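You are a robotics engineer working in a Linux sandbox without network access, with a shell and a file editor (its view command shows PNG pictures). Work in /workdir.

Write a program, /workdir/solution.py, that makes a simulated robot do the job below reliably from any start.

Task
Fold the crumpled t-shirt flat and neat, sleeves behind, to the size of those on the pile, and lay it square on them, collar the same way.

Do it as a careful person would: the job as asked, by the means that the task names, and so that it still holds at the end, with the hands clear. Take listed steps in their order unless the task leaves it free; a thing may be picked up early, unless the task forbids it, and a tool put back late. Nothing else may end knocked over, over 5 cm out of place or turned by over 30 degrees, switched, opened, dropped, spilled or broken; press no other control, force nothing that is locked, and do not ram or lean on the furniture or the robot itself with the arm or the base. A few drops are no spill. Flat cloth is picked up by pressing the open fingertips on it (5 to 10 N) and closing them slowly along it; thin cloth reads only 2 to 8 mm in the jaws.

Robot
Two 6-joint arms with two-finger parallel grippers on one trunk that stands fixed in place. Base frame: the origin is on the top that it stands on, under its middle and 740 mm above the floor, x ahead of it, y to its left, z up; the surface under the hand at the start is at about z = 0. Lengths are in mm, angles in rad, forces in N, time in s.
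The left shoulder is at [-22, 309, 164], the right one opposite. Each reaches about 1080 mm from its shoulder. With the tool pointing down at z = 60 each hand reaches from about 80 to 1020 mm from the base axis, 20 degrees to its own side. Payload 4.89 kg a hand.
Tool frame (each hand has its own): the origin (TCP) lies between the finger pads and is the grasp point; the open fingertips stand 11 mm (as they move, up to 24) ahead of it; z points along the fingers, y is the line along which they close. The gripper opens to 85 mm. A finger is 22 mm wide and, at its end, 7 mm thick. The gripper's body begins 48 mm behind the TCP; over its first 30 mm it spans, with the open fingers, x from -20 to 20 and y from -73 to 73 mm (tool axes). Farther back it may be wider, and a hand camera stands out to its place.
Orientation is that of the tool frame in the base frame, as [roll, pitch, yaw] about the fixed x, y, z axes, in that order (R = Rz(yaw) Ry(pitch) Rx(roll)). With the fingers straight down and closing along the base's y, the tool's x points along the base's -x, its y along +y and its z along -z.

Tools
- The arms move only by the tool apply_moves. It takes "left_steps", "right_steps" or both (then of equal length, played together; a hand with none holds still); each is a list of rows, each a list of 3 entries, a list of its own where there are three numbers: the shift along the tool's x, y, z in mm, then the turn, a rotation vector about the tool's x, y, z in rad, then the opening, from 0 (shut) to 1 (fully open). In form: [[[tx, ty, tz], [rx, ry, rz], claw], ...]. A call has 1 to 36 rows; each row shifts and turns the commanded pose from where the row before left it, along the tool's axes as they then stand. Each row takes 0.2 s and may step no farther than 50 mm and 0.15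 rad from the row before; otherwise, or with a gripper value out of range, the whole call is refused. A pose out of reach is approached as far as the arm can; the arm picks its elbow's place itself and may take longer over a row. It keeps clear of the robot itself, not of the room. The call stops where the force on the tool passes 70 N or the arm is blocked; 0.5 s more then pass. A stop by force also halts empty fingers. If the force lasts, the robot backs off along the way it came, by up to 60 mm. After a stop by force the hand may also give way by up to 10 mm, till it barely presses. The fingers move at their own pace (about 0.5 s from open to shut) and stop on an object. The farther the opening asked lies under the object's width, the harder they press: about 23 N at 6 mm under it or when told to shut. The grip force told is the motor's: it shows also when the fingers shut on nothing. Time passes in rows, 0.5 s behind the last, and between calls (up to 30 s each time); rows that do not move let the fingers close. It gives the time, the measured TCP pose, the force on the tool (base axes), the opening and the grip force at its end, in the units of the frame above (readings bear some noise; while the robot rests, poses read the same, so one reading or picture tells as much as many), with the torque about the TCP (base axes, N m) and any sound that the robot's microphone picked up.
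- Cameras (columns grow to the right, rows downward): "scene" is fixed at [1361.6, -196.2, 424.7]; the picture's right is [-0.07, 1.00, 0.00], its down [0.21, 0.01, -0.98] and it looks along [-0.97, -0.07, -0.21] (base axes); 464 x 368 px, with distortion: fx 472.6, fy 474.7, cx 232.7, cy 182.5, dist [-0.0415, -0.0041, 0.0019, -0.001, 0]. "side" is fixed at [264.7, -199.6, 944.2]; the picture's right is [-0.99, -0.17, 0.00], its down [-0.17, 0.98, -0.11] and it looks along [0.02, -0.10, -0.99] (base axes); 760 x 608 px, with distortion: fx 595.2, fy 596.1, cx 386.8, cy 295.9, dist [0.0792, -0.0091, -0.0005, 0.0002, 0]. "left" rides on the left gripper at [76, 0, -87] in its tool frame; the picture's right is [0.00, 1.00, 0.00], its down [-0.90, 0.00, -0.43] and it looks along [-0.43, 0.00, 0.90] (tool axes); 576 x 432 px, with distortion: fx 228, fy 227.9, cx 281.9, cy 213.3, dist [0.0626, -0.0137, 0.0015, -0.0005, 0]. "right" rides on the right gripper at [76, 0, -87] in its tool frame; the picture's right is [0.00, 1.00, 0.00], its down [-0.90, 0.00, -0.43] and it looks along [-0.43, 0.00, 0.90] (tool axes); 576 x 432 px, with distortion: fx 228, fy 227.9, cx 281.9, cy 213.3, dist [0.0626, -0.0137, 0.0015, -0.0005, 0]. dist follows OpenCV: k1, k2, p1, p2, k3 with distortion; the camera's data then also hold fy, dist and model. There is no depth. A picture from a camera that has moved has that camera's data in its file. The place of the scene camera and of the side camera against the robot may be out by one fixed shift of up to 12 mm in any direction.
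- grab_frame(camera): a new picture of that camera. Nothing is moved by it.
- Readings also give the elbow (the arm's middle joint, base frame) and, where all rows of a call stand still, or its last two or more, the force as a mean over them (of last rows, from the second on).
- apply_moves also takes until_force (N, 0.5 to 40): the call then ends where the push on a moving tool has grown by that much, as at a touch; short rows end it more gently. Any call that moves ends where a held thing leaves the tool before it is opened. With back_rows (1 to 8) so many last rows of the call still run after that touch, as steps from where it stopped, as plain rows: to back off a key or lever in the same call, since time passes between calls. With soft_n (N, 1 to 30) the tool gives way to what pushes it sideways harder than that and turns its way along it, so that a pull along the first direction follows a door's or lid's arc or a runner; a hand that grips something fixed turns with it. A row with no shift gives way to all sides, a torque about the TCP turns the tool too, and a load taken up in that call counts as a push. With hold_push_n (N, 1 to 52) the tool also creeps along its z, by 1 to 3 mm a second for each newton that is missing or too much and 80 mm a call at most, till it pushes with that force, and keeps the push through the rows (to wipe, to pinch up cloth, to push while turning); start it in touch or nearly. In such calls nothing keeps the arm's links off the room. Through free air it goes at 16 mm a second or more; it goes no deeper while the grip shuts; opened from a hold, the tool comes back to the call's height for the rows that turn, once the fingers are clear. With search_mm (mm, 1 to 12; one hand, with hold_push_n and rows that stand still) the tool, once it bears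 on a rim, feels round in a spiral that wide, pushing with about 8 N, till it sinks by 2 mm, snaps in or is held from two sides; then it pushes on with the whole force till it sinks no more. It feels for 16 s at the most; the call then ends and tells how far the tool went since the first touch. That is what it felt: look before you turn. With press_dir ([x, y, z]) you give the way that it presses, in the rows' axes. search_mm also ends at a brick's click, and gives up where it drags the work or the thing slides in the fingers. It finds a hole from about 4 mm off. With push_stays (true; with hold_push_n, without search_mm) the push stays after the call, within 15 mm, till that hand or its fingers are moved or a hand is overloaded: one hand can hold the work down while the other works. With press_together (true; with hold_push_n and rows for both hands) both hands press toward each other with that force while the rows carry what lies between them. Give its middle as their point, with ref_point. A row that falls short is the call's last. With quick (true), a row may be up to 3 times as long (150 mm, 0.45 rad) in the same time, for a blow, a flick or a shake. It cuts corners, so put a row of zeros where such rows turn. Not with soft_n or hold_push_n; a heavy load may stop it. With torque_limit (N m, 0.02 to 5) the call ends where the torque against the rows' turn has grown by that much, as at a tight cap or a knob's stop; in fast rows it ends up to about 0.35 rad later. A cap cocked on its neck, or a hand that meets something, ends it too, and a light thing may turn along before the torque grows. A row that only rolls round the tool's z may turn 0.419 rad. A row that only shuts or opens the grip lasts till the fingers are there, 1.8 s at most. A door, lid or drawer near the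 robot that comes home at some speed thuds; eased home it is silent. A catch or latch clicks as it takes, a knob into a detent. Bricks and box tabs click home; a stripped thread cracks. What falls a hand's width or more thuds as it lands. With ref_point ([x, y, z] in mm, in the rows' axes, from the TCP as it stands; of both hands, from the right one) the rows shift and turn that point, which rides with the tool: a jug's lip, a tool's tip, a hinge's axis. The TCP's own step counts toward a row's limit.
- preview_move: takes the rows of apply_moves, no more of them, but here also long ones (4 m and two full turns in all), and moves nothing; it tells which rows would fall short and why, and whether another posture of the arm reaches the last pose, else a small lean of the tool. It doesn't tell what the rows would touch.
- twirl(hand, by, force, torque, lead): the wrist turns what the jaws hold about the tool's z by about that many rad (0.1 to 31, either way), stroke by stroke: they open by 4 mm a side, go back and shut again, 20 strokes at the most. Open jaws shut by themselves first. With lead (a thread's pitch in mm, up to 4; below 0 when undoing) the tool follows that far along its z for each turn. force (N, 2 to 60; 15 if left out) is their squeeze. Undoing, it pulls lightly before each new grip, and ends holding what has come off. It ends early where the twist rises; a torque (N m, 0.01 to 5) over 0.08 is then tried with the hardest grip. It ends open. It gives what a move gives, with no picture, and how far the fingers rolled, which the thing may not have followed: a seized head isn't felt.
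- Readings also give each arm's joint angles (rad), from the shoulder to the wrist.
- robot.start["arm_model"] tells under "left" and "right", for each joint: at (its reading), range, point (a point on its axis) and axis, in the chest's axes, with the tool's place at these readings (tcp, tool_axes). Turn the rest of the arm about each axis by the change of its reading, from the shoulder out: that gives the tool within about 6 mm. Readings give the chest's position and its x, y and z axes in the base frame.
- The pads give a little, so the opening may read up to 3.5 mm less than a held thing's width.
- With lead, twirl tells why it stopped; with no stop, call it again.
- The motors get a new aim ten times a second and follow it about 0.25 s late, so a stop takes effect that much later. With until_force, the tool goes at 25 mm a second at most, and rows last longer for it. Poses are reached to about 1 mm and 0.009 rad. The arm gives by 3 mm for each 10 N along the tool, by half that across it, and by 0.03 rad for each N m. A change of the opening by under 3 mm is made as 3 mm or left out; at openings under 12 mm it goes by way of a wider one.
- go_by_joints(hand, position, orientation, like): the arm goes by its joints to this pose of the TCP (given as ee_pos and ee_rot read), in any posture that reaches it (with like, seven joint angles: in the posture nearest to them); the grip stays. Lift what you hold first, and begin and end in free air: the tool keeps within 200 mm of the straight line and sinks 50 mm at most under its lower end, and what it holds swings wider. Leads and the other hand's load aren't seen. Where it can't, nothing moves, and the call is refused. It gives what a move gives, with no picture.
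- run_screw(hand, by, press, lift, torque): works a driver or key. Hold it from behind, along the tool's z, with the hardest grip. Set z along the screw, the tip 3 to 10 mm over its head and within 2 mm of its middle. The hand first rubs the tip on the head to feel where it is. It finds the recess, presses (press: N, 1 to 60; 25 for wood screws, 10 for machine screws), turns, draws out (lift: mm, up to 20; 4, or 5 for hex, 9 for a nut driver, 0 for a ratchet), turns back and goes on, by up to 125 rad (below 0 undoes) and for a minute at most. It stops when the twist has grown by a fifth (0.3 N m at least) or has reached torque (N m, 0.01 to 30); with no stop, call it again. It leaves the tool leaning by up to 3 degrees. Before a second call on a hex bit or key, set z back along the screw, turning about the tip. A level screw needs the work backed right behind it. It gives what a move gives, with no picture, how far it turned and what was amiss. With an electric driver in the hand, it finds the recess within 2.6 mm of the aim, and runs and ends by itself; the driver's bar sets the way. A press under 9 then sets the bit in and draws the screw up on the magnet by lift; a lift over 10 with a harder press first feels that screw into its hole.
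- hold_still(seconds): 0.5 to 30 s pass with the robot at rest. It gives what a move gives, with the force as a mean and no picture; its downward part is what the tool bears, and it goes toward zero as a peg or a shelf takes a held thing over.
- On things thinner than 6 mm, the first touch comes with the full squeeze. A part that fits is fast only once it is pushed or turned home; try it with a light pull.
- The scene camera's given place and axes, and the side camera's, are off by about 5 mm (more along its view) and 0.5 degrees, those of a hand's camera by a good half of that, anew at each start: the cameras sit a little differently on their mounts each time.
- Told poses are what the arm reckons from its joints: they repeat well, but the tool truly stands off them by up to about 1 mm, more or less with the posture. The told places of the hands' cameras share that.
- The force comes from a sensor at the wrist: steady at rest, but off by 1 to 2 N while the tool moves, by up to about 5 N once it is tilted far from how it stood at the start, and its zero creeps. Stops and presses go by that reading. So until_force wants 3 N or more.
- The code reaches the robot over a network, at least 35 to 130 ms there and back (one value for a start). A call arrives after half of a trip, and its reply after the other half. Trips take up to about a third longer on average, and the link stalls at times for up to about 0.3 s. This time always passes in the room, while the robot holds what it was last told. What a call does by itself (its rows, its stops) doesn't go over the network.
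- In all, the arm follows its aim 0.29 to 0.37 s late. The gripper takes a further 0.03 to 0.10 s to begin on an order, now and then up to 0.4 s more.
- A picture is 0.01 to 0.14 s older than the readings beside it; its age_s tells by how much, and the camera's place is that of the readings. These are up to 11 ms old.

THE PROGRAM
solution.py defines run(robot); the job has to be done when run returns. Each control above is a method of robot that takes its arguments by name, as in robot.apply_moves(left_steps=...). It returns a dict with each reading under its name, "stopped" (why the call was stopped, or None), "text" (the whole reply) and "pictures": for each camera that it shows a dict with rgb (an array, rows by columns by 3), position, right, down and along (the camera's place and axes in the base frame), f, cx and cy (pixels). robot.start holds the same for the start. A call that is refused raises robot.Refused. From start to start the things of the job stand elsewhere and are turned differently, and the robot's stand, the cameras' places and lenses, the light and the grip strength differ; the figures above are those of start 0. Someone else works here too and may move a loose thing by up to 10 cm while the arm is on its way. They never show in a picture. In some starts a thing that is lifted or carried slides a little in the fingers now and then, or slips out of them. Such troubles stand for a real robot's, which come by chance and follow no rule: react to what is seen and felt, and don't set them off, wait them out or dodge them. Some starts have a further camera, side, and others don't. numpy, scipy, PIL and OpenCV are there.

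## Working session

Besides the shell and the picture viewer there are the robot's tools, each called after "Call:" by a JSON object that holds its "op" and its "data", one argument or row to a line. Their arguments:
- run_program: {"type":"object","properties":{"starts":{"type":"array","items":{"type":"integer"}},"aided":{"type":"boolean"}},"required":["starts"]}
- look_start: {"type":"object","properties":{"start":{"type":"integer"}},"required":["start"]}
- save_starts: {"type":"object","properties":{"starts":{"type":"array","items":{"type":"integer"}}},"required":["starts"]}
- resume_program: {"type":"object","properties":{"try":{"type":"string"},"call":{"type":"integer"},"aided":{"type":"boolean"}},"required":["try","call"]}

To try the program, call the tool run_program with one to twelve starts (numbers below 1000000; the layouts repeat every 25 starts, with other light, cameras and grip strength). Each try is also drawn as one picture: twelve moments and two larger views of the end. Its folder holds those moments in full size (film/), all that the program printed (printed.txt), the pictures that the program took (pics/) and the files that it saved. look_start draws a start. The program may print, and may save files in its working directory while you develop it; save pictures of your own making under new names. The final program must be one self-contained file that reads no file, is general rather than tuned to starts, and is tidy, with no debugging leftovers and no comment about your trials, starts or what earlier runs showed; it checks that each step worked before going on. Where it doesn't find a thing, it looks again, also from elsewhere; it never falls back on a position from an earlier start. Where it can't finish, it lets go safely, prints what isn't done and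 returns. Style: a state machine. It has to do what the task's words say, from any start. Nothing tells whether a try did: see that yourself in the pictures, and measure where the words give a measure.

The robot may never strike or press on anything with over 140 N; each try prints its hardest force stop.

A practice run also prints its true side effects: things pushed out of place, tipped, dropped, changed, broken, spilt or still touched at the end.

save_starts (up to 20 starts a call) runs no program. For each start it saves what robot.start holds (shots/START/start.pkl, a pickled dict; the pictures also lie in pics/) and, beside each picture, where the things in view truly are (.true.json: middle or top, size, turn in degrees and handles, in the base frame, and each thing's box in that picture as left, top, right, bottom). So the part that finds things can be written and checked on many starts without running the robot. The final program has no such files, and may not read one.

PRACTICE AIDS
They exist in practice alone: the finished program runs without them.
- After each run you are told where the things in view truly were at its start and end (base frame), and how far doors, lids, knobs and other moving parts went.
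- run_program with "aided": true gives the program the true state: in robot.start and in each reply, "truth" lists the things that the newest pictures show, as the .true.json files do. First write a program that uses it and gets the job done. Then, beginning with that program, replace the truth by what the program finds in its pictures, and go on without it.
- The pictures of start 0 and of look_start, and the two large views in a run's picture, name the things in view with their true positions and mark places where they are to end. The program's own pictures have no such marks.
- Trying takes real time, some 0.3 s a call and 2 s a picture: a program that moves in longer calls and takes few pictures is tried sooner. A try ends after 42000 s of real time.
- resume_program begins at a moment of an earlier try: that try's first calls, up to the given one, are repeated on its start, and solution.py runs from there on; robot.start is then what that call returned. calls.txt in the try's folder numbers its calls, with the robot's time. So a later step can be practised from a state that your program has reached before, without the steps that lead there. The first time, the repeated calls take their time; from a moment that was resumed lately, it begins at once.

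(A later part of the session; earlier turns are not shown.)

```bash
cd /workdir && cat src/job.py
```

```text
# ---------------------------------------------------------------- the job

class GiveUp(Exception):
    """The job cannot be finished."""


class Job:
    """A state machine: each state does one step, checks it and returns the next state.

    The shirt is hung from two grips and dragged over the table's edge, till it lies on its face with the collar to
    the right and the near side folded in. Then the far side is turned in, the hem is laid on the shoulders, and the
    packet is hung by that end and laid on the pile the other way up."""
    LOOKOUT = {"left": (300, -80, 560), "right": (330, -580, 560)}
    ASIDE = {"left": (420, 300, 450), "right": (430, -620, 330)}
    OPENING, PRESS = 0.42, 7.0
    TWO_LAYERS, FOUR_LAYERS, BOTH_ENDS = 2.55, 4.6, 7.3
    EDGE_IN, SIDE_IN = 21.0, 17.0
    BOTH_HALVES, HEM_AT, GAP, RIDGE = 643.0, 55.0, 43.0, 33.0
    DROP, WIPE, LEAN = 46.0, 45.0, 0.4
    MOST_STEPS = 60

    def __init__(self, robot):
        self.rig = Rig(robot)
        self.left, self.right = self.rig["left"], self.rig["right"]
        self.edge = self.pile_patch = self.pile = self.pile_top = None
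        self.sight = self.lay = self.packet = None
        self.tip = self.grips = self.poses = self.span = self.held = self.line = self.half_span = None
        self.face_up = None

    def run(self, state=None):
        state = state or self.find_pile
        for _ in range(self.MOST_STEPS):
            try:
                state = state()
            except Stopped:
                state = self.recover
            if state is None:
                return
        raise GiveUp("it took too many attempts")

    # ---- looking

    def go(self, places, yaw=0.0):
        """Lifts empty hands and takes them to places, by a way round where they would meet."""
        paths = {}
        for hand, place in places.items():
            arm = self.rig[hand]
            here = arm.pose[:3]
            clear = np.r_[here[:2] + 0.3 * (np.array(place[:2]) - here[:2]), max(here[2], 200)]
            lifted = arm.at(here + 75 * UP, prefer=arm.pose[4:])
            paths[hand] = [lifted, lifted, arm.at(clear), arm.at(place, yaw)] if here[2] < 180 else [arm.at(place, yaw)]
        plans = [paths]
        if len(paths) == 2:
            first = {hand: path[:-2] for hand, path in paths.items()}
            wide = {hand: first[hand] + [self.outward(hand), path[-1]] for hand, path in paths.items()}
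            plans += [wide] + [{**paths, hand: wide[hand]} for hand in HANDS]
            plans += [{**wide, hand: (first[hand] or [self.rig[hand].pose]) * 2 + paths[hand]} for hand in HANDS]
        self.rig.move(self.roomiest(plans), pace=95)

    def outward(self, hand):
        arm = self.rig[hand]
        return arm.at([max(arm.pose[0], 380), arm.pose[1] + 90 * arm.side, max(arm.pose[2], 200)])

    def roomiest(self, plans):
        rooms = []
        for plan in plans:
            rooms.append(self.rig.room(plan))
            if rooms[-1] > 35:
                break
        return plans[int(np.argmax(rooms))]

    def views(self, places):
        self.go(places)
        return [self.rig.picture(hand) for hand in places]

    def folded_patches(self, plan):
        """The blue patches that look like a folded shirt, the squarest first."""
        found = []
        for patch in patches(plan.blue & (plan.xy[..., 0] < self.edge + 25), 60000):
            sides = cv2.minAreaRect(rim(patch))[1]
            found.append((patch.sum() / (sides[0] * sides[1]), max(sides) / min(sides), patch))
        return [patch for fill, aspect, patch in sorted(found, key=lambda f: -f[0]) if fill > 0.86 and aspect < 1.7]

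    def see_shirt(self, views, z, right_of=math.inf, may_hang=True):
        """What lies on the table beside the pile, taken to be at some height."""
        plan = Plan(views, z)
        was = plan.xy[self.pile_patch > 0].mean(0)
        for patch in self.folded_patches(plan):
            if dist(plan.xy[patch > 0].mean(0), was) < 150 and abs(patch.sum() / self.pile_patch.sum() - 1) < 0.12:
                self.pile_patch = patch
        beyond = plan.xy[..., 0] - self.edge
        on_table = (beyond < -16) | ((beyond < 6) & ((plan.blue > 0) | (plan.colour[..., 1] > 0.78)))
        known = plan.seen & (on_table if may_hang else beyond < 25) & (plan.xy[..., 1] < right_of) & (cv2.dilate(self.pile_patch, disc(6)) == 0)
        found = patches(plan.blue & known, 3000)
        return Sight(plan, found[0], known.astype(np.uint8)) if found else None

    def see_packet(self, views, z, along, right_of=math.inf):
        self.sight = self.see_shirt(views, z, right_of, may_hang=False)
        self.packet = self.sight and Packet(self.sight, along)
        return self.packet

    def measure_pile(self):
        """Feels for the pile's height and takes its outline from above."""
        middle = Plan([]).xy[self.pile_patch > 0].mean(0)
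        if self.pile_top is None:
            spot = middle + [40, -30]
            self.go({"left": [*spot, 130]})
            try:
                self.rig.move({"left": [self.left.at([*spot, 100]), self.left.at([*spot, 20])]}, pace=[48, 10], until_force=3.0)
            except Stopped:
                pass
            self.pile_top = self.left.position[2] - 11
        plan = Plan(self.views({"left": [middle[0] + 20, middle[1] - 20, 530]}), 0.4 * self.pile_top)
        found = [patch for patch in self.folded_patches(plan) if dist(plan.xy[patch > 0].mean(0), middle) < 150]
        if found:
            self.pile = Packet(Sight(plan, found[0], plan.seen.astype(np.uint8)))
        return bool(found)

    # ---- handling

    def pinch_pose(self, hand, place, yaw, z=30.0):
        return self.rig[hand].at([*place, z], yaw, along=direction(yaw))

    def tip_pose(self, hand, place, inward):
        pose = self.pinch_pose(hand, place, wrap(inward + 1.0, math.pi) - 1.0)
        return pose if self.rig[hand].can_roll(pose) else self.pinch_pose(hand, place, pose[3] + math.pi * -np.sign(pose[3]))

    def approach(self, poses):
        """The ways down to some poses: straight, or in low from farther out where the arms would meet."""
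        def ways(entry, lift):
            return {hand: [self.rig[hand].at(entry(pose), pose[3], prefer=pose[4:]), pose + [0, 0, lift, 0, 0, 0], pose]
                    for hand, pose in poses.items()}
        return self.roomiest([ways(lambda pose: pose[:3] + [0, 0, 130], 24), ways(lambda pose: [max(pose[0], 340), pose[1], 110], 50),
                              ways(lambda pose: pose[:3] + [90, 60, 100], 40)])

    def pinch(self, poses, least=TWO_LAYERS, opening=OPENING):
        """Presses the open fingertips on the cloth and shuts them along it, again where they catch too little."""
        hands = list(poses)
        self.rig.move(self.approach(poses), pace=[95, 55, 12], opening=opening)
        for attempt in range(3):
            if attempt:
                opening += 0.06
                paths = {}
                for hand in hands:
                    pose = self.rig[hand].pose
                    deeper = np.r_[self.sight.inward(pose[:2], self.sight.depth(pose[:2])[0] + 6)[0], pose[2:]]
                    paths[hand] = [place + [0, 0, lift, 0, 0, 0] for place, lift in ((pose, 1), (pose, 2), (pose, 25), (deeper, 25), (deeper, 3))]
                self.rig.move(paths, pace=25, opening=opening)
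            self.rig.fingers(hands, [opening] * 3 + [*np.linspace(opening, 0, round(opening / 0.09) + 1)], hold_push_n=self.PRESS + attempt)
            hands = [hand for hand in hands if self.rig[hand].width < least]
            if not hands:
                break
        if all(self.rig[hand].holding for hand in poses):
            return True
        self.let_go(poses)
        return False

    def let_go(self, hands=HANDS):
        self.watch()
        self.rig.fingers(hands, [self.OPENING])

    def watch(self):
        pass

    def sweep(self, pairs, pace):
        self.rig.move(dict(zip(HANDS, zip(*pairs))), pace=pace)

    def lengthwise(self, left, right):
        """Poses for hands that hold the shirt along the table's edge."""
        return [arm.at(place, -QUARTER, along=(1, 0)) for arm, place in ((self.left, left), (self.right, right))]

    def crosswise(self, frame, a, z, lean=0.0):
        """Poses for hands that hold the two corners of one end, on a line across some axes."""
        along = wrap(heading(frame.along) - 2.0) + 2.0
        return [arm.at([*frame.world([a, way * self.half_span])[0], z], along + roll, frame.along if lean else frame.across, lean * frame.along)
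                for arm, way, roll in ((self.left, 1, -3 * QUARTER), (self.right, -1, -QUARTER))]

    def pinch_corners(self, spots, least, opening=OPENING):
        left, right = self.packet.frame.world(spots)
        self.line, self.half_span = Frame((left + right) / 2, (left - right)[::-1] * [-1, 1]), dist(left, right) / 2
        caught = self.pinch(dict(zip(HANDS, self.crosswise(self.line, 0, 30))), least, opening)
        self.half_span = dist(self.left.pose, self.right.pose) / 2 + 3
        return caught

    def stretch(self, most):
        """Draws the hands apart until the cloth between them is taut."""
        for _ in range(7):
            left, right = self.left.pose[:3], self.right.pose[:3]
            tension, span = (self.right.force - self.left.force)[:2] @ unit((left - right)[:2]) / 2, dist(left, right)
            if 3.3 < tension < 11 or (tension < 11 and span > most - 5):
                return
            step = np.array([0, -18 if tension >= 11 else min(24 if tension < 2.3 else 13, (most - span) / 2), 0])
            self.sweep([self.lengthwise(left + step, right - step)], 48)

    # ---- choosing grips

    def can_pinch(self, hand, pose):
        """Whether a hand reaches a place on the table with both fingertips level."""
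        lean = pose[4:]
        return (pose[0] < self.edge - 18 and dist(pose, (0, 0)) > 170 and (pose[1] > -400 if hand == "left" else pose[1] < 160)
                and np.linalg.norm(lean) < 0.62 and abs(lean @ direction(pose[3] + QUARTER)) < 0.1 and self.rig[hand].can_roll(pose))

    def side_poses(self, hem, top):
        """The poses that pinch the hem and a shoulder across the shirt's length, if the arms can take them together."""
        if dist(top.place, hem.place) < 200 or hem.place[1] < top.place[1] or self.lay.is_buried(hem, top):
            return None
        poses = {}
        for hand, grip, other in zip(HANDS, (hem, top), (top, hem)):
            downward = self.lay.downward(other.half or 0 if grip.half is None else grip.half)
            poses[hand] = self.pinch_pose(hand, grip.place, np.clip(wrap(downward - QUARTER), -1.5, 1.5) - QUARTER)
        reached = all(self.can_pinch(hand, pose) for hand, pose in poses.items())
        return poses if reached and self.rig.room(self.approach(poses)) > 25 else None

    def choose_side(self):
        """Picks the best pinches on one shoulder and on the hem below it: on the line of the fold, if it lies open."""
        lay, fold, pairs = self.lay, self.pile.width / 2 + 3, []
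        lengthwise = lay.lies_lengthwise()
        for side in (1, -1):
            tops = [(u, Outline.top(u) + self.EDGE_IN) for u in (fold, fold - 22, fold - 40, 175, 205, 230, 260, 300)]
            hems = [(u, Outline.LENGTH - self.EDGE_IN) for u in (216, 200, 180, fold, fold - 22, fold - 50)] + [(216, v) for v in (600, 560, 520)]
            tops, hems = ([grip for grip in (lay.grip(np.array([side * u, v])) for u, v in points) if grip] for points in (tops, hems))
            for grip in [] if lengthwise else lay.end_grips():
                u, v = grip.point * [side, 1]
                if u > 150 and v > 470:
                    hems.append(grip)
                elif u > 100 and v < Outline.top(u) + 50:
                    tops.append(grip)
            near = 0 if not lengthwise or side == lay.far_side() else 12 if self.face_up else 100
            for top in tops:
                for hem in hems:
                    best = np.array([fold if lengthwise else 216, Outline.LENGTH - self.EDGE_IN])
                    off = abs(abs(top.point[0]) - fold) + np.abs(best - np.abs(hem.point)).sum()
                    pairs.append(((top.cost + hem.cost) * (0.2 if lengthwise else 1.0) + 0.6 * off + near, hem, top))
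        for _, hem, top in sorted(pairs, key=lambda pair: pair[0]):
            self.grips, self.poses = (hem, top), self.side_poses(hem, top)
            if self.poses:
                return True
        return False

    def choose_tip(self):
        """Picks where to draw the shirt out by: a corner of its hem if one shows, else what sticks out most."""
        sight, corners = self.sight, []
        if self.lay and self.lay.misfit < 0.62:
            grips = [self.lay.grip(np.array([u, Outline.LENGTH - 12])) for u in (12 - Outline.HALF, Outline.HALF - 12)]
            corners = [grip.place for grip in sorted(filter(None, grips), key=lambda grip: grip.cost)]
        reach = self.lay.crease.local(sight.rim)[:, 1] if self.lay else np.linalg.norm(sight.rim - sight.middle, axis=1)
        for places in (corners, sight.rim[np.argsort(-reach)][::12]):
            for hand in HANDS:
                for place in places:
                    self.tip = hand, self.tip_pose(hand, *sight.inward(place, 19 if self.lay else 26))
                    if self.can_pinch(*self.tip):
                        return
        raise GiveUp("the shirt lies out of reach")

    # ---- states: from a heap to a flat shirt

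    def find_pile(self):
        for places in (self.LOOKOUT, {"left": (380, 200, 560), "right": (330, -760, 560)}):
            plan = Plan(self.views(places), 0.0)
            self.edge = plan.front_edge()
            found = self.folded_patches(plan)
            if found:
                self.pile_patch = found[0]
                break
        else:
            raise GiveUp("the pile was not found")
        if plan.xy[self.pile_patch > 0].mean(0)[1] < 100 or self.edge > 640:
            raise GiveUp("the pile or the table's free edge lies where both hands cannot work")
        return self.survey if self.measure_pile() else self.find_pile

    def survey(self):
        """Looks at the shirt and decides what to do with it."""
        held, self.held = self.held, None
        expected, self.face_up = self.face_up, None
        self.sight = self.see_shirt(self.views(self.LOOKOUT), 4.0 if held else 20.0)
        if self.sight is None:
            self.sight = self.see_shirt(self.views({"left": (200, 0, 560), "right": (250, -780, 560)}), 20.0)
        if self.sight is None:
            raise GiveUp("the shirt is not on the table")
        self.lay = lay = Lay(self.sight, *held) if held else None
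        if lay and lay.lies_lengthwise():
            self.face_up = lay.shows_front() or bool(expected)
            if expected is False and not self.face_up and np.abs(lay.creases() - self.pile.width / 2).max() < 24:
                return self.fold_far_side
        if lay and lay.misfit < 0.52 and self.choose_side():
            return self.take_side
        self.face_up = None
        self.choose_tip()
        return self.draw_out

    def draw_out(self):
        """Takes a tip of the shirt."""
        hand, pose = self.tip
        self.go({**self.ASIDE, hand: [*pose[:2], 300]}, pose[3] / 2)
        if not self.pinch({hand: pose}, 2.0):
            return self.survey
        return self.lay_rope if hand == "left" else self.fetch

    def hang(self, arm, place):
        """Lifts the shirt clear of the table by one hand, the other hand standing aside."""
        paths = {hand: [self.rig[hand].at(self.ASIDE[hand])] for hand in HANDS}
        paths[arm.name] = [arm.at([*(arm.pose[:2] + place) / 2, max(arm.pose[2], 380)]), arm.at([*place, 860], -QUARTER)]
        self.rig.move(paths, pace=80)

    def fetch(self):
        """The right hand lays what it holds where the left hand reaches it."""
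        self.hang(self.right, (420, -690))
        self.rig.move({"right": [self.right.at(place) for place in ([405, -650, 760], [380, -60, 170], [380, -20, 40])]}, pace=60)
        self.let_go(["right"])
        return self.survey

    def lay_rope(self):
        """Hangs the shirt from the left hand and lowers its tail, the part farthest from the grip, on the table."""
        self.hang(self.left, (440, -200))
        way = ([430, -145, 760], [330, 70, 510], [315, 80, 420])
        self.rig.move({"left": [self.left.at(place) for place in way], "right": [self.right.pose, self.right.at([380, -470, 500], 0.0)]}, pace=60)
        return self.take_tail

    def take_tail(self):
        """Pinches that tail with the right hand."""
        head = self.left.pose
        self.sight = sight = self.see_shirt([self.rig.picture("right")], 10.0, right_of=head[1] - 20)
        if sight is None:
            return self.recover
        place, inward = sight.inward(sight.rim[np.argmax(np.linalg.norm(sight.rim - head[:2], axis=1))], 17)
        if not self.pinch({"right": self.tip_pose("right", np.minimum(place, (self.edge - 18, math.inf)), inward)}, 2.0):
            return self.recover
        self.span, self.grips = (min(dist(place, head) + head[2] - 100, 660), 800), None
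        return self.spread

    def take_side(self):
        """Pinches the hem and a shoulder on one side of the shirt."""
        lay, (hem, top) = self.lay, self.grips
        turns_over = self.face_up is not None and top.point[0] * lay.far_side() > 0
        if not self.pinch(self.poses):
            self.held, self.face_up = (lay.crease.world(lay.held), lay.points), self.face_up or None
            return self.survey
        length, apart = dist(top.point, hem.point), dist(top.place, hem.place)
        self.span = (apart + 12, apart + 30) if abs(length - apart) < 25 else (length - 5, length + 58)
        self.face_up = not self.face_up if turns_over else self.face_up or None
        return self.spread

    def near_line(self, span):
        """Where the hands let go: the far side's line of fold is to end on the table, the cloth clear of the arm's foot."""
        left, xs = -100.0, np.full(2, 172.0)
        if self.face_up is False:
            left, xs = -130.0, np.array([204.0, 138.0])
        elif self.grips:
            points = np.abs([grip.point for grip in self.grips])
            xs = np.clip(self.edge - 14 - points[:, 0] - self.pile.width / 2, 138, 200)
            left, xs = left + points[0, 1] + self.EDGE_IN - Outline.LENGTH, xs + max(0, 152 - xs.mean())
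        return Frame((xs[0], left), (xs[0] - xs[1], span))

    def spread(self):
        """Hangs the shirt from both hands beyond the table's edge, and drags it back over the edge to lie flat."""
        span, most = self.span
        beyond = self.edge + 85
        hung = [np.array([beyond - 30, -350 + way * span / 2, 570]) for way in (1, -1)]
        rise = [arm.at([*(0.75 * arm.pose[:2] + 0.25 * place[:2]), max(arm.pose[2], 260)], 0.75 * arm.pose[3] - 0.25 * QUARTER)
                for arm, place in zip((self.left, self.right), hung)]
        self.sweep([rise, self.lengthwise(*hung)], 75)
        self.stretch(most)
        span = dist(self.left.pose, self.right.pose)
        line = self.near_line(span)
        ends = line.world([(0, 0), (4 - span, 0)])
        outside = [np.array([beyond, line.world([0, beyond - 300])[0, 1] - back]) for back in (0, span)]
        self.sweep([self.lengthwise(*([*place, 490] for place in outside)),
                    self.lengthwise(*([*(place - [20, 0]), 70] for place in outside)),
                    self.lengthwise(*([*(end + 90 * line.across), 44] for end in ends)),
                    self.lengthwise(*([*(end + 20 * line.across), 38] for end in ends)),
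                    self.lengthwise(*([*end, 37] for end in ends))], [70, 70, 42 if self.face_up is False else 52, 24, 10])
        self.let_go()
        self.held = ends, self.grips and np.abs([grip.point for grip in self.grips])
        return self.survey

    # ---- states: folding

    def fold_far_side(self):
        """The shirt lies on its face with the near side folded in: turns the far side and its sleeve over."""
        lay, side, crease = self.lay, self.lay.far_side(), self.lay.crease
        corners = (lay.locate(np.array([side * u, Outline.LENGTH - self.EDGE_IN]))[0] for u in range(220, 150, -4))
        sleeves = (lay.locate(np.array([side * u, Outline.top(u) + 30]))[0] for u in range(310, 200, -7))
        places = [next((place for place in row if place[0] < self.edge - 18), None) for row in (corners, sleeves)]
        if any(place is None for place in places) or not self.pinch(
                {hand: self.pinch_pose(hand, place, heading(-crease.along)) for hand, place in zip(HANDS, places)}):
            self.held = crease.world(lay.held), lay.points
            self.face_up = None
            return self.survey
        width = self.pile.width - 2 + 0.4 * (lay.creases()[1] - self.pile.width / 2)
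        paths = {}
        for arm in (self.left, self.right):
            end = crease.world(crease.local(arm.pose[:2]) * [1, -1] + [7 * arm.side, 2 * width + 22])[0]
            back = arm.pose[:2] - end
            paths[arm.name] = [arm.at([*(end + back * (1 + math.cos(t)) / 2), 38 + 0.42 * np.linalg.norm(back) * math.sin(t)],
                                      prefer=unit(back) * 0.45 * t / math.pi) for t in np.linspace(0, math.pi, 6)[1:]]
        self.rig.move(paths, pace=35)
        self.let_go()
        self.face_up = None
        return self.take_hem

    def take_hem(self):
        """Checks the long strip that the shirt now is, and pinches the two corners of its hem."""
        strip = self.see_packet(self.views(self.LOOKOUT), 8.0, self.lay.crease.along)
        if not self.is_neat(Outline.LENGTH + 8):
            return self.survey
        if not self.pinch_corners(strip.corners(strip.length, self.SIDE_IN) - [self.EDGE_IN, 0], self.FOUR_LAYERS):
            return self.take_hem
        return self.fold_across

    def is_neat(self, length):
        packet = self.packet
        return packet and abs(packet.width - self.pile.width) < 22 and packet.bulge < 22 and abs(packet.length - length) < 24

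    def fold_across(self):
        """Draws the strip to the middle of the table, its collar trailing, and lays the hem back on the shoulders."""
        turn = Frame((self.edge - 155, 170), (0, 1))
        self.sweep([self.crosswise(Frame(self.line.origin + [25, 0], self.line.along), 15, 110), self.crosswise(turn, -250, 260),
                    self.crosswise(turn, 0, 300), self.crosswise(turn, -130, 310)], [30, 40, 40, 35])
        upper = self.see_packet([self.rig.picture(hand) for hand in HANDS], 8.0, turn.along, right_of=-110)
        collar = upper.frame if upper and upper.width else Frame(turn.world([-470, -40])[0], turn.along)
        axis = Frame(collar.origin, collar.along + unit(turn.origin - collar.origin))
        length = (self.BOTH_HALVES + self.HEM_AT) / 2
        radius = length - self.HEM_AT - self.EDGE_IN
        arc = [(t, radius * (1 - 0.08 * math.sin(2 * t))) for t in np.linspace(0, QUARTER, 7)[1:]]
        self.sweep([self.crosswise(axis, length - r * math.sin(t), 42 + r * math.cos(t)) for t, r in arc], [35] * 5 + [24])
        self.let_go()
        self.line = axis
        return self.take_packet

    def take_packet(self):
        """Checks the packet that the shirt now is, and pinches its shoulders and the hem that lies on them."""
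        middle = self.line.world([self.pile.length / 2, 0])[0]
        self.go({"left": [*middle, 450], "right": self.ASIDE["right"]})
        self.measure_pile()
        packet = self.see_packet(self.views({"left": [middle[0] + 20, middle[1], 530]}), 10.0, self.line.along)
        if not self.is_neat(self.pile.length):
            return self.survey
        spots = packet.corners(0, self.SIDE_IN) + [self.GAP / 2 + 3, 0]
        self.below_collar = float(spots[:, 0].mean())
        if not self.pinch_corners(spots, self.BOTH_ENDS, self.GAP / 85):
            return self.take_packet
        return self.stack

    def stack(self):
        """Hangs the packet over the pile's far end and lays it down, face up and the collar last."""
        pile, line, top = self.pile, self.line, self.pile_top
        over = Frame(pile.frame.origin, -pile.frame.along)
        hang = self.packet.length - self.below_collar
        fold, high = (pile.length + self.packet.length) / 2, top + hang + 8
        goal = fold - hang + self.RIDGE
        between = Frame((line.world([200, 0])[0] + over.world([-fold, 0])[0]) / 2, line.along + over.along)
        self.sweep([self.crosswise(line, 25, 130), self.crosswise(line, 110, 270), self.crosswise(line, 220, high + 45),
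                    self.crosswise(between, 0, high + 45), self.crosswise(over, -fold, high + 40),
                    self.crosswise(over, -fold - 25, high + 25)], [30, 40, 40, 35, 35, 12])
        self.watch()
        way = ((fold + 25, high, 0), (fold - 25, high - 25, 0), (fold - 80, high - 70, 0), (goal + 45, top + 80, 0.2), (goal, top + self.DROP, self.LEAN))
        self.sweep([self.crosswise(over, -a, z, lean) for a, z, lean in way], [15, 20, 25, 28, 14])
        self.watch()
        self.rig.fingers(HANDS, [0.25])
        if self.WIPE:
            self.sweep([self.crosswise(over, self.WIPE - goal, top + self.DROP, 0.6)], 12)
        self.watch()
        return self.inspect

    def inspect(self):
        middle = self.pile.middle
        self.go({"left": [middle[0] + 20, middle[1] - 20, 530], "right": [470, -150, 330]})
        self.rig.picture("left")
        return None

    def recover(self):
        """After a slip or a stop: a hand that still holds the shirt draws it out anew."""
        self.held = self.face_up = None
        hand = next((hand for hand in HANDS if self.rig[hand].holding), None)
        others = [other for other in HANDS if other != hand]
        self.let_go(others)
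        if hand is None:
            return self.survey
        self.go({other: self.ASIDE[other] for other in others})
        return self.lay_rope if hand == "left" else self.fetch
```

```bash
cd /workdir && cat src/dev.py src/e10.py src/e9.py && cat tools/t18.py tools/mock.py tools/cache.py && ls runs && tail -30 log.txt 2>/dev/null
```

```text
import pickle, time
class Enough(Exception): pass
class DevRobot:
    def __init__(s,robot):
        s.limit=1e9; s.r=robot; s.start=dict(robot.start); s.start.setdefault('chest position',[0,0,164]); s.start.setdefault('arm_model',{h:{'point':[[60,y,0]]} for h,y in zip(HANDS,(420,-420))}); s.Refused=robot.Refused; s.t0=time.time(); s.f=open('log.txt','w'); s.n=0; s.last=dict(robot.start); s.tag=''; s.calls=0
    def log(s,*a): print(*a,file=s.f,flush=True)
    def shirt(s):
        t=[t for t in (s.last.get('truth') or []) if 'neck' in t]
        return t[0] if t else None
    def apply_moves(s,**kw):
        if s.last.get('time',0)>s.limit: raise Enough()
        rep=s.r.apply_moves(**kw); s.calls+=1
        s.last.update({k:v for k,v in rep.items() if k!='truth'})
        n=max(len(v) for k,v in kw.items() if k.endswith('steps'))
        f=lambda v:'['+' '.join('%.0f'%x for x in v)+']'
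        g=lambda v:'['+' '.join('%.1f'%x for x in v)+']'
        s.log(f"#{s.calls} [{time.time()-s.t0:5.0f}] t={rep['time']} {s.tag} n={n} {'push' if 'hold_push_n' in kw else ''}",*[f"{h[0].upper()}{f(rep[h+'_ee_pos'])} w{rep[h+'_width']} F{g(rep[h+'_contact_force'])}" for h in HANDS], 'STOP '+rep['stopped'][:90] if rep['stopped'] else '')
        known=('time','left_','right_','chest','left joints','right joints','stops so far','stopped in','hardest press')
        extra=[l for l in rep['text'].split('\n') if l and not l.startswith(known)]
        if extra: s.log('     text:',' | '.join(extra)[:500])
        return rep
    def grab_frame(s,camera):
        rep=s.r.grab_frame(camera=camera); s.calls+=1
        if rep.get('truth'): s.last['truth']=rep['truth']
        s.n+=1
        p=dict(rep['pictures'][camera]); p['state']={k:v for k,v in s.last.items() if k not in('pictures','text')}; p['camera']=camera
        p['png']=cv2.imencode('.png',np.asarray(p.pop('rgb')))[1]
        pickle.dump(p,open(f'p{s.n:03d}_{s.tag}_{camera}.pkl','wb'))
        t=s.shirt()
        s.log(f"#{s.calls} pic {s.n} {camera} {s.tag}",([[round(x) for x in c] for c in t['own_corners']+[t['neck']]],t['lies_open']) if t and rep.get('truth') else '')
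        return rep
    def __getattr__(s,name):
        def call(**kw):
            s.calls+=1
            return getattr(s.r,name)(**kw)
        return call

def dev_top(plan,marks=(),label='',box=(0,620,-900,480),scale=1.0):
    im=np.clip(plan.colour*[215,208,190],0,255).astype('u1')
    i0,i1=[int((x-plan.LOW[0])/2) for x in box[:2]]; j0,j1=[int((y-plan.LOW[1])/2) for y in box[2:]]
    im=im[i0:i1,j0:j1][::-1,::-1,::-1].copy()
    def px(p): return (int(((box[3]-p[1])/2-0.5)*scale),int(((box[1]-p[0])/2-0.5)*scale))
    for x in range(-300,1000,100):
        for y in range(-1100,800,100): cv2.circle(im,px((x,y)),1,(0,0,255),-1)
    for m in marks:
        if isinstance(m[0],str):
            cv2.circle(im,px(m[1]),3,m[2],1); cv2.putText(im,m[0],(px(m[1])[0]+4,px(m[1])[1]-3),0,0.4,m[2],1)
        else: cv2.polylines(im,[np.array([px(q) for q in m[0]])],True,m[1],1)
    cv2.putText(im,label,(4,14),0,0.45,(255,0,255),1)
    return im

STATES=('find_pile','survey','draw_out','lay_rope','take_tail','fetch','take_side','spread','fold_far_side','take_hem','fold_across','take_packet','stack','inspect','recover','take_strip','take_back','look_at_strip','look_at_packet')
def instrument(job,r,limit=1e9):
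    count=[0]
    def wrapped(name,f):
        def g():
            r.tag=name
            if r.last.get('time',0)>limit and name in('draw_out','take_side'): raise Enough()
            r.log('--',name,'at call',r.calls); sight,pile=job.sight,job.pile
            nxt=None
            try: nxt=f()
            finally:
              if job.sight is not None and job.sight is not sight:
                count[0]+=1; mk=[]; lab=f"{count[0]} t={r.last.get('time')} {name}>{getattr(nxt,'tag',None)}"
                t=r.shirt()
                if t: mk+=[(n,c,(0,255,255)) for n,c in zip(['HR','HL','SL','SR','N'],t['own_corners']+[t['neck']])]
                lay=job.lay
                if name=='survey' and lay:
                    O=FLAT.corners; O=np.concatenate([np.linspace(a,b,20) for a,b in zip(O,np.roll(O,-1,0))])
                    mk.append(([lay.place(p) for p in O],(0,255,0)))
                    lab+=f' mis {lay.misfit:.2f} lw {lay.lies_lengthwise()} up {job.face_up}'
                    if lay.lies_lengthwise(): lab+=f' fr {lay.shows_front()} {lay.darkness*1000:.0f} cr {lay.creases().round()}'
                    r.log('   halves',lay.halves.round(2).tolist(),lay.crease.stretch,'upper',lay.upper,'grips',getattr(nxt,'tag','')=='take_side' and [(g.point.round().tolist(),g.half,round(g.cost)) for g in job.grips])
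                if getattr(nxt,'tag','')=='take_side': mk+=[(f'{q.point[0]:.0f},{q.point[1]:.0f}',q.place,(255,255,255)) for q in job.grips]
                if getattr(nxt,'tag','')=='draw_out': mk.append(('tip',job.tip[1],(255,255,255)))
                if name in('take_hem','take_packet','look_at_strip','look_at_packet') and job.packet:
                    s=job.packet; lab+=f' w {s.width:.0f} l {s.length:.0f} bulge {s.bulge:.0f} mis {s.misfit:.1f} at {s.frame.world([s.length/2,0]).round()} {math.degrees(heading(s.frame.along)):.1f}'
                    mk.append((s.frame.world(Outline(s.width,s.length).corners[:,::-1]),(0,255,0)))
                if job.pile: mk.append((job.pile.frame.world(Outline(job.pile.width,job.pile.length).corners[:,::-1]),(0,128,255)))
                r.log('  ',lab); cv2.imwrite(f'v{count[0]:02d}.jpg',dev_top(job.sight.plan,mk,lab))
              if job.pile is not pile:
                p=job.pile; r.log('   pile',p.frame.world([p.length/2,0]).round(),round(math.degrees(heading(p.frame.along)),1),round(p.width),round(p.length),'top',job.pile_top,'edge',job.edge)
            return nxt
        g.tag=name
        return g
    for name in STATES:
        if hasattr(job,name): setattr(job,name,wrapped(name,getattr(job,name)))
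LAY={(309,-197):0,(304,-154):1,(289,-202):2,(281,-151):3,(270,-202):4,(284,-181):5,(298,-200):6,(241,-172):7,(286,-156):8,(326,-277):9,(274,-186):10,(296,-235):11,(338,-174):12,(284,-185):13,(244,-181):14,(261,-191):15,(275,-183):16,(286,-202):17,(322,-139):18,(305,-229):19,(340,-270):20,(293,-207):21,(346,-225):22,(314,-205):23,(260,-186):24}
def layout(r):
    if not r.shirt(): return -1
    c=r.shirt()['centre']; return LAY[min(LAY,key=lambda k:dist(k,c))]

def dev_setup(job,y=292):
    job.edge=550.; job.pile_top=38.
    p=Packet.__new__(Packet); p.frame=Frame((163,y),(1,0)); p.width,p.length=279.,363.; job.pile=p
    plan=Plan([]); job.pile_patch=cv2.fillPoly(np.zeros(plan.seen.shape,np.uint8),[plan.pixels(p.frame.world(Outline(310,410).corners[:,::-1]-[20,0]))],1)

def run(robot):
    r=DevRobot(robot); r.log(time.ctime()); r.limit=235
    job=Job(r); k=layout(r)
    job.LEAN,job.WIPE,job.DROP=((0.4,45.,46.),(0.4,0.,42.),(0.55,48.,40.))[k%3]
    job.BOTH_ENDS=6.4
    r.log('layout',k,job.LEAN,job.WIPE,job.DROP)
    def watch():
        if r.tag in('fold_far_side','fold_across','stack'):
            for c in ('right','left','scene'): r.grab_frame(camera=c)
    job.watch=watch
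    job.is_neat=lambda length: job.packet and abs(job.packet.width-job.pile.width)<45 and job.packet.bulge<45 and abs(job.packet.length-length)<45
    def inspect():
        x,y=job.pile.middle
        job.go({"left": [x+20,y-20,530], "right": [470,-150,330]})
        r.hold_still(seconds=1.0)
        for c in ('left','right','scene'): r.grab_frame(camera=c)
        r.log('FINAL',r.shirt())
    job.inspect=inspect
    instrument(job,r,limit=135)
    try: job.run()
    except (Enough,GiveUp) as e: r.log('END',repr(e))
    except Exception:
        import traceback; r.log(traceback.format_exc()); print('crash')
    r.log(time.ctime())

def run(robot):
    r=DevRobot(robot); r.log(time.ctime()); r.limit=175
    job=Job(r); dev_setup(job,298); rig=job.rig
    for a in rig.arm.values(): a.opening=0.42
    job.sight=job.see_shirt([rig.picture('left')],12.0); job.packet=p=Packet(job.sight,np.array([0,-1.]))
    r.log('packet',p.width,p.length,p.frame.origin,p.frame.along)
    def hanging():
        for c in ('right','left','scene'): r.grab_frame(camera=c)
    job.hanging=hanging
    def inspect():
        x,y=job.pile.frame.world([job.pile.length/2,0])[0]
        job.go({"left": [x+20,y-20,530], "right": [420,-120,250]})
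        for c in ('left','scene'): r.grab_frame(camera=c)
        t=r.shirt(); r.log('FINAL',t)
    job.inspect=inspect
    job.recover=lambda: None
    instrument(job,r)
    try: job.run(job.turn_packet)
    except (Enough,GiveUp) as e: r.log('END',repr(e))
    except Exception:
        import traceback; r.log(traceback.format_exc()); print('crash')
    r.log(time.ctime())
exec(open('tools/cache.py').read())
import time
for run in RUNS:
  for job,lab,pics in cached(run):
    lay=job.lay
    if lay.misfit>0.52: continue
    if run[:3]=='016':
        if abs(m.wrap(lay.halves[0,0]))<0.4 and lay.misfit<0.45: lay.shows_front(); print(run[9:]+':'+lab.split()[0],'up True' in lab,'%.1f'%(lay.darkness*1000),end=' | ')
        continue
    t=time.time(); job.face_up=bool(lay.shows_front()) if lay.lies_lengthwise() else None; ok=job.choose_side()
    print(run[9:],lab.split()[0],'mis %.2f'%lay.misfit,'lw',lay.lies_lengthwise(),job.face_up,'%.1f'%(lay.darkness*1000),'upper',lay.upper,ok and [(g.point.round().tolist(),g.place.round().tolist(),g.half,round(g.cost)) for g in job.grips],'%.1fs'%(time.time()-t))
"""Stand-in for the robot: kinematics, clearances and a paper-like cloth."""
import sys,pickle,json,os,numpy as np,importlib.util,cv2,math
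sys.path.insert(0,'/workdir/tools')
from kin import Kin
from scipy.spatial.transform import Rotation as Rot
from scipy.spatial import cKDTree
SIDE=np.array([(0,17),(45,12),(78,0),(93,18),(206,68),(365,185),(277,307),(236,283),(236,660)],float)
POLY=np.r_[SIDE,SIDE[:0:-1]*[-1,1]]
G=np.stack(np.meshgrid(np.arange(-366,367,3.),np.arange(0,661,3.)),-1).reshape(-1,2)
G=G[[cv2.pointPolygonTest(POLY.astype('f4'),tuple(map(float,p)),False)>=0 for p in G]]
def nrm(v): return v/np.linalg.norm(v)
class Mock:
    class Refused(Exception): pass
    def __init__(s,n,m):
        d=pickle.load(open(f'/workdir/shots/{n}/start.pkl','rb')); s.start=d; s.m=m; s.rng=np.random.default_rng(n)
        d['truth']=json.load(open(f'/workdir/shots/{n}/pics/000_side.true.json'))['things']
        s.K={h:Kin(d['arm_model'][h],np.array(d['chest position'])) for h in('left','right')}
        s.q={h:s.K[h].at.copy() for h in s.K}; s.p={h:np.array(d[h+'_ee_pos']) for h in s.K}; s.R={h:Rot.from_euler('xyz',d[h+'_ee_rot']).as_matrix() for h in s.K}
        s.w={h:85. for h in s.K}; s.t=0; s.arms={h:m.Arm(h,d) for h in s.K}
        t=[t for t in d['truth'] if 'neck' in t][0]
        s.P=np.array(t['centre'][:2])+(G-[0,330])*[.5,.55]; s.hold={}; s.top={}; s.w0={}; s.face=0; s.pile=np.array([161,244 if n%25 in(9,20) else 294.]); s.f={h:np.zeros(3) for h in s.K}
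    def rep(s,stopped=None):
        r={'stopped':stopped,'text':'','time':round(s.t,1),'pictures':{}}
        for h in s.K:
            r[h+'_ee_pos']=s.p[h].round(1).tolist(); r[h+'_ee_rot']=Rot.from_matrix(s.R[h]).as_euler('xyz').tolist()
            q=s.q[h]; r[h+'_joint angles']=[q[0],q[1],0,*q[2:]]; r[h+'_contact_force']=s.f[h].tolist(); r[h+'_width']=s.w[h]
        return r
    def cloth(s):
        hs=list(s.hold)
        if len(hs)==1 and s.top[hs[0]]>700:
            h=hs[0]; d=np.linalg.norm(G-G[s.hold[h]],axis=1); e=G[d.argmax()]-G[s.hold[h]]; c=(G-G[s.hold[h]])@nrm(e[::-1]*[1,-1])
            s.P=s.p[h][:2]+np.c_[c*0.22+(h=='left')*0.3*np.maximum(d-s.p[h][2],0),20-np.maximum(d-s.p[h][2]+40,0)*0.97]; s.face=0
        if len(hs)==2:
            a,b=G[s.hold['left']],G[s.hold['right']]; A,B=s.p['left'][:2],s.p['right'][:2]
            T=max(0,np.linalg.norm(A-B)-np.linalg.norm(a-b)+20)*0.15; u=np.r_[nrm(A-B),0]; s.f={'left':-T*u,'right':T*u}
            e=nrm(a-b+1e-6); E=nrm(A-B); c=(G-b)@(e[::-1]*[1,-1])
            tag=s.dev.tag; U=np.where(abs(G[:,0])>140,np.sign(G[:,0])*280-G[:,0],G[:,0]); n=E[::-1]*[1,-1]
            if tag in('stack','restack'):
                s.f={h:np.zeros(3) for h in s.K}
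                s.P=(A+B)/2+np.outer(np.where(G[:,1]<363,G[:,1],np.maximum(726-G[:,1],100))-61,n)+np.outer(U,E); s.face=1
            elif tag=='fold_across':
                s.f={h:np.zeros(3) for h in s.K}
                if s.p['left'][2]>200:
                    s.tip=np.array([(A+B)[0]/2-25,-300.]); s.P=s.tip+np.c_[U,np.minimum(G[:,1],450)]
                elif hasattr(s,'tip'): s.P=s.tip+np.c_[U,np.where(G[:,1]<352,G[:,1],np.maximum(704-G[:,1],55))]
            elif tag=='spread' and min(s.top.values())>400:
                if s.w0.get('laid'): pass
                else:
                    s.P=(A+B)/2+np.outer((G-(a+b)/2)@e,E)+np.outer(abs(c)-26*(abs(c)>0),n); s.face=-np.sign(a[0])
                    if s.p['left'][2]<60: s.w0={'laid':1,'B':B.copy(),'P':s.P.copy()}
            elif tag=='fold_far_side' and min(s.top.values())>45:
                g=nrm(np.array([s.P0[G[:,0]==0][-1]-s.P0[G[:,0]==0][0]])[0]); n=g[::-1]*[1,-1]
                mid=(s.at+B)/2@n-11; d=s.P0@n-mid; s.P=s.P0-2*np.outer(np.maximum(d,0),n)
        else: s.f={h:np.zeros(3) for h in s.K}; s.w0={}
    def apply_moves(s,**kw):
        k=3 if kw.get('quick') else 1
        ns=[len(kw[h+'_steps']) for h in s.K if h+'_steps' in kw]; assert len(set(ns))==1 and 1<=ns[0]<=36
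        s.t+=0.2*ns[0]+0.8+(1 if 'hold_push_n' in kw else 0)
        bad={h:[] for h in s.K}; near=(999,); pole=(999,); back=(999,); stopped=None
        for i in range(ns[0]):
            for h in s.K:
                if h+'_steps' not in kw: continue
                d,rv,o=kw[h+'_steps'][i]
                assert np.linalg.norm(d)<=50*k+1e-6 and np.linalg.norm(rv)<=0.15*k and 0<=o<=1,(d,rv,o)
                s.p[h]=s.p[h]+s.R[h]@d; s.R[h]=s.R[h]@Rot.from_rotvec(rv).as_matrix()
                if o>0: s.hold.pop(h,None)
                elif 'hold_push_n' in kw:
                    dd=np.linalg.norm(s.P-s.p[h][:2],axis=1)
                    if dd.min()<10:
                        c=np.flatnonzero(dd<dd.min()+2.5); s.hold[h]=c[np.argmin(abs(G[c,0]))]; s.top[h]=0; s.at=s.p['right'][:2].copy(); s.P0=s.P.copy()
                        nr=lambda u,v:np.linalg.norm(G-[u,v],axis=1).argmin()
                        if s.dev.tag=='draw_out': s.sg=s.rng.choice([-1,1]); s.hold[h]=nr(s.sg*222,520)
                        if s.dev.tag=='take_tail': s.hold[h]=nr(-s.sg*310,215)
                s.w[h]=round(o*85,1) if o>0 else (8.0 if s.dev.tag in('take_hem','take_packet') else 3.0)*(h in s.hold)
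                if h in s.hold: s.top[h]=max(s.top[h],s.p[h][2])
                s.q[h],e=s.K[h].ik(s.p[h],s.R[h],s.q[h])
                W=s.p[h]-242*s.R[h][:,2]; rr=np.linalg.norm((W-s.K[h].pt[0])[:2])
                if e>2 or rr<np.interp(s.p[h][2],[300,600],[258,170]) or abs(np.sin(s.q[h][4]))<0.25: bad[h].append((s.p[h].round().tolist(),round(e),round(rr),s.q[h].round(2).tolist()))
                if 'until_force' in kw and s.p[h][2]<59: stopped='touch'
            r=s.rep()
            for a in s.arms.values(): a.read(r)
            L={h:a.limbs() for h,a in s.arms.items()}
            near=min(near,(round(s.m.clearance(L['left'],L['right'])),i,s.p['left'].round().tolist(),s.p['right'].round().tolist()))
            for h in L: pole=min(pole,(round(s.m.clearance(L[h],[(np.array([0,0,0.]),np.array([0,0,60.]),45),(np.array([-60,0,105.]),np.array([45,0,105.]),33),(np.array([0,0,100.]),np.array([-120,0,800.]),18)])),h,s.p[h].round().tolist()))
            for h in L: back=min(back,(round(min(min(a[0],b[0])-r for a,b,r in L[h])),h,s.p[h].round().tolist()))
            if stopped: break
        s.cloth(); s.n=getattr(s,'n',0)+1
        for h in s.K:
            if bad[h]: print('  REACH',round(s.t),s.dev.tag,h,len(bad[h]),bad[h][0],bad[h][-1])
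        if near[0]<40: print('  ARMS',round(s.t),s.dev.tag,near)
        if back[0]<-238: print('  BACK',round(s.t),s.dev.tag,back)
        if pole[0]<25: print('  POLE',round(s.t),s.dev.tag,pole)
        return s.rep(stopped)
    def grab_frame(s,camera):
        p=dict(s.start['pictures'][camera])
        if camera in s.K:
            R=s.R[camera]; p['position']=s.p[camera]+R@[76,0,-87]; p['right']=R@[0,1,0]; p['down']=R@[-.903,0,-.43]; p['along']=R@[-.43,0,.903]; p['dist']=np.zeros(5)
            v,u=np.mgrid[:432,:576]; ray=((u-p['cx'])/p['f'])[...,None]*p['right']+((v-p['cy'])/p.get('fy',p['f']))[...,None]*p['down']+p['along']
            def px(P): return np.round((np.asarray(P)[...,::-1]+[1200,400])/2).astype('i4')
            tex=np.full((700,1100,3),(205,198,178),'u1'); m=np.zeros((700,1100),'u1'); q=np.clip(px(s.P),0,[1099,699]); m[q[:,1],q[:,0]]=1
            tex[cv2.morphologyEx(m,cv2.MORPH_CLOSE,np.ones((4,4),'u1'))>0]=(58,92,145)
            if s.face>0:
                q=np.clip(px(s.P[(abs(abs(G[:,0])-70)<45)&(abs(G[:,1]-200)<12)]),0,[1099,699]); m[:]=0; m[q[:,1],q[:,0]]=1; tex[cv2.dilate(m,np.ones((2,2),'u1'))>0]=(200,200,200)
            tex[475:]=(120,125,128)
            pl=np.zeros((700,1100),'u1'); cv2.fillPoly(pl,[px(s.pile+s.m.Outline(272,358).corners[:,::-1]+[6,0])],1)
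            def hit(z):
                P=p['position']-ray*((p['position'][2]-z)/np.minimum(ray[...,2:],-1e-3)); return ((P[...,1]+1200)/2).astype('f4'),((P[...,0]+400)/2).astype('f4')
            p['rgb']=cv2.remap(tex,*hit(4),1,borderValue=(120,125,128)); p['rgb'][cv2.remap(pl,*hit(29),0)>0]=(58,92,145)
        r=s.rep(); r['pictures']={camera:p}
        t=dict([t for t in s.start['truth'] if 'neck' in t][0]); at=lambda u,v:[*s.P[np.linalg.norm(G-[u,v],axis=1).argmin()],5]
        t['own_corners']=[at(-230,655),at(230,655),at(360,185),at(-360,185)]; t['neck']=at(0,18); r['truth']=[t]; return r
    def preview_move(s,**kw): return {'text':'every row is in reach'}
    def hold_still(s,seconds): s.t+=seconds; return s.rep()
if __name__=='__main__':
    spec=importlib.util.spec_from_file_location('solution','/workdir/solution.py'); m=importlib.util.module_from_spec(spec); spec.loader.exec_module(m)
    for n in sys.argv[1:]:
        os.system(f'rm -rf /tmp/mock{n}; mkdir -p /tmp/mock{n}'); os.chdir(f'/tmp/mock{n}')
        r=Mock(int(n),m); r.dev=type('D',(),{'tag':''})
        if hasattr(m,'DevRobot'):
            init=getattr(m,'_init',m.DevRobot.__init__); m._init=init
            def new(self,robot): init(self,robot); robot.dev=self
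            m.DevRobot.__init__=new
        m.run(r); print('start',n,'sim time',round(r.t))
exec(open('tools/t17.py').read().split("if __name__")[0])
def cached(run):
    """fitted lays of a run: list of (job,label,pics)"""
    f=f'/tmp/lay_{run}.pkl'; out=[]
    store=pickle.load(open(f,'rb')) if os.path.exists(f) else {}
    for k,(pics,ends,lab) in enumerate(lays(run)):
        if k in store:
            search=m.Lay.search
            def fake(self,k=k):
                h,mis,st=store[k]; self.crease.stretch=st; self.held[:,0]/=st; return h,mis
            m.Lay.search=fake; job=state_at(run,pics,ends); m.Lay.search=search
        else:
            job=state_at(run,pics,ends); store[k]=(job.lay.halves,job.lay.misfit,job.lay.crease.stretch); pickle.dump(store,open(f,'wb'))
        yield job,lab,pics
RUNS=[os.path.basename(p) for p in sorted(glob.glob('runs/019_*'))+sorted(glob.glob('runs/016_*'))]
004_start0
005_start0
005_start1
005_start2
006_start0
007_start0
007_start1
007_start10
007_start11
007_start12
007_start2
007_start3
007_start4
007_start5
007_start6
007_start8
007_start9
008_start0
008_start1
008_start10
008_start11
008_start12
008_start2
008_start3
008_start4
008_start5
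008_start6
008_start8
008_start9
009_start12
010_start8
011_start12
012_start12
013_start12
014_start12
015_start12
016_start13
016_start14
016_start15
016_start16
016_start17
016_start18
016_start19
016_start20
016_start21
016_start22
016_start23
016_start24
017_start12
018_start12
019_start25
019_start26
019_start27
019_start28
019_start29
019_start30
019_start31
019_start33
019_start34
019_start35
019_start36
019_start37
```

```bash
cd /workdir && cat tools/t17.py tools/z.py tools/vs.py tools/vv.py tools/show.py tools/fin.py; ls runs/019* | head -30
```

```text
exec(open('tools/lays.py').read())
import sys
def state_at(run,pics,ends,points=None):
    job=job_for(run); vs=G(run,*pics); R.start={**d,**vs[1].state}
    rig=m.Rig(R); job.rig=rig; job.left,job.right=rig['left'],rig['right']
    job.sight=job.see_shirt(vs,4.0); job.lay=m.Lay(job.sight,ends,points); return job
if __name__=='__main__':
  for n in sys.argv[2:]:
    run=f'{sys.argv[1]}_start{n}'; pics,ends,lab=lays(run)[0]; job=state_at(run,pics,ends); lay=job.lay
    print(n,lab,round(lay.misfit,2))
    for side in (1,-1):
        tops=[(u,m.Outline.top(u)+21) for u in (143,121,103,175,205,250,300)]
        hems=[(u,639) for u in (216,200,180,143,113)]+[(216,v) for v in (600,560,520)]
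        for nm,pts in (('top',tops),('hem',hems)):
            print('  ',side,nm,[(int(u),int(v),g.place.round().astype(int).tolist(),g.half,round(g.cost)) for u,v in pts for g in [lay.grip(np.array([side*u,v]))] if g])
    print('   ends',[(g.point.round().tolist(),g.place.round().tolist()) for g in lay.end_grips()])
import sys; sys.path.insert(0,'tools')
from lib import *
m=module(('core','see','job','dev')); d=pickle.load(open('shots/0/start.pkl','rb'))
def V(f):
    p=loadp(f); st={**d,**p['state']}; v=m.View(p,p['camera'],{h:m.Arm(h,st) for h in m.HANDS}); v.state=st; return v
def G(run,*ns): return [V(glob.glob(f'runs/{run}/p{n:03d}*')[0]) for n in ns]
def crop(f,box,scale):
    im=loadp(glob.glob(f)[0])['rgb'][box[1]:box[3],box[0]:box[2],::-1]; return cv2.resize(im,None,fx=scale,fy=scale,interpolation=cv2.INTER_CUBIC)
import sys,glob,cv2,numpy as np
sys.path.insert(0,'/workdir/tools')
from sheet import sheet
run=sys.argv[1]; first=int(sys.argv[2]); cols=int(sys.argv[3]); rows=[]
for n in sys.argv[4:]:
    fs=sorted(glob.glob(f'/workdir/runs/{run}_start{n}/v*.jpg'))[first-1:first-1+cols]
    ims=[cv2.imread(f) for f in fs]
    ims=[np.vstack([im[:20,0:470],im[20:290,170:640]]) for im in ims]
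    for im in ims: cv2.putText(im,n,(3,285),0,0.6,(0,0,255),2)
    ims+=[np.zeros((290,470,3),'u1')]*(cols-len(ims)); rows.append(np.hstack(ims))
cv2.imwrite('/workdir/view/a.png',np.vstack(rows))
import sys,glob,cv2,numpy as np
# usage: vv.py RUN COLS start:view ...
run=sys.argv[1]; cols=int(sys.argv[2]); ims=[]
for a in sys.argv[3:]:
    n,v=a.split(':'); im=cv2.imread(f'/workdir/runs/{run}_start{n}/v{int(v):02d}.jpg')
    im=np.vstack([im[:20,0:470],im[20:290,200:670]]); cv2.putText(im,n,(3,285),0,0.6,(0,0,255),2); ims.append(im)
ims+=[np.zeros((290,470,3),'u1')]*(-len(ims)%cols)
cv2.imwrite('/workdir/view/a.png',np.vstack([np.hstack(ims[i:i+cols]) for i in range(0,len(ims),cols)]))
import sys,glob,pickle,cv2,numpy as np
sys.path.insert(0,'/workdir/tools')
from sheet import sheet
def load(f):
    if f.endswith('.pkl'):
        p=pickle.load(open(f,'rb')); return (cv2.imdecode(p['png'],1) if 'png' in p else p['rgb'])[:,:,::-1].copy()
    return cv2.imread(f)
if __name__=='__main__':
    cols=int(sys.argv[1]); w=int(sys.argv[2]); ims=[]
    for f in sys.argv[3:]:
        im=load(f); im=cv2.resize(im,(w,int(im.shape[0]*w/im.shape[1])),interpolation=cv2.INTER_AREA if im.shape[1]>w else cv2.INTER_CUBIC)
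        t=f.split('/'); cv2.putText(im,(t[1] if len(t)>2 else '')+' '+t[-1][:-4],(3,14),0,0.45,(0,0,255),1); ims.append(im)
    cv2.imwrite('/workdir/view/a.png',sheet(ims,cols,w))
exec(open('tools/z.py').read())
def topview(run,n,z,py=298,box=(100,620,-320,480),s=2):
    v=G(run,n)[0]; p=m.Plan([v],z)
    t=[t for t in v.state.get('truth') or [] if 'neck' in t]; mk=[]
    if t:
        t=t[0]; mk=[(k,c,(0,255,255)) for k,c in zip(['HR','HL','SL','SR','N'],t['own_corners']+[t['neck']])]
        mk.append(([c[:2] for c in t['corners']],(0,255,0)))
    mk.append((m.Frame((163,py),(1,0)).world(m.Outline(279,363).corners[:,::-1]),(0,128,255)))
    return cv2.resize(m.dev_top(p,mk,'',box=box),None,fx=s,fy=s,interpolation=cv2.INTER_CUBIC)
runs/019_start25:
calls.txt
film
film.png
log.txt
p001_find_pile_left.pkl
p002_find_pile_right.pkl
p003_find_pile_left.pkl
p004_survey_left.pkl
p005_survey_right.pkl
p006_take_ends_left.pkl
p007_take_ends_right.pkl
p008_survey_left.pkl
p009_survey_right.pkl
p010_take_ends_left.pkl
p011_take_ends_right.pkl
p012_survey_left.pkl
p013_survey_right.pkl
p014_take_ends_left.pkl
p015_take_ends_right.pkl
p016_survey_left.pkl
p017_survey_right.pkl
p018_take_ends_left.pkl
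p019_take_ends_right.pkl
p020_survey_left.pkl
p021_survey_right.pkl
pics
printed.txt
solution.py
v01.jpg
```

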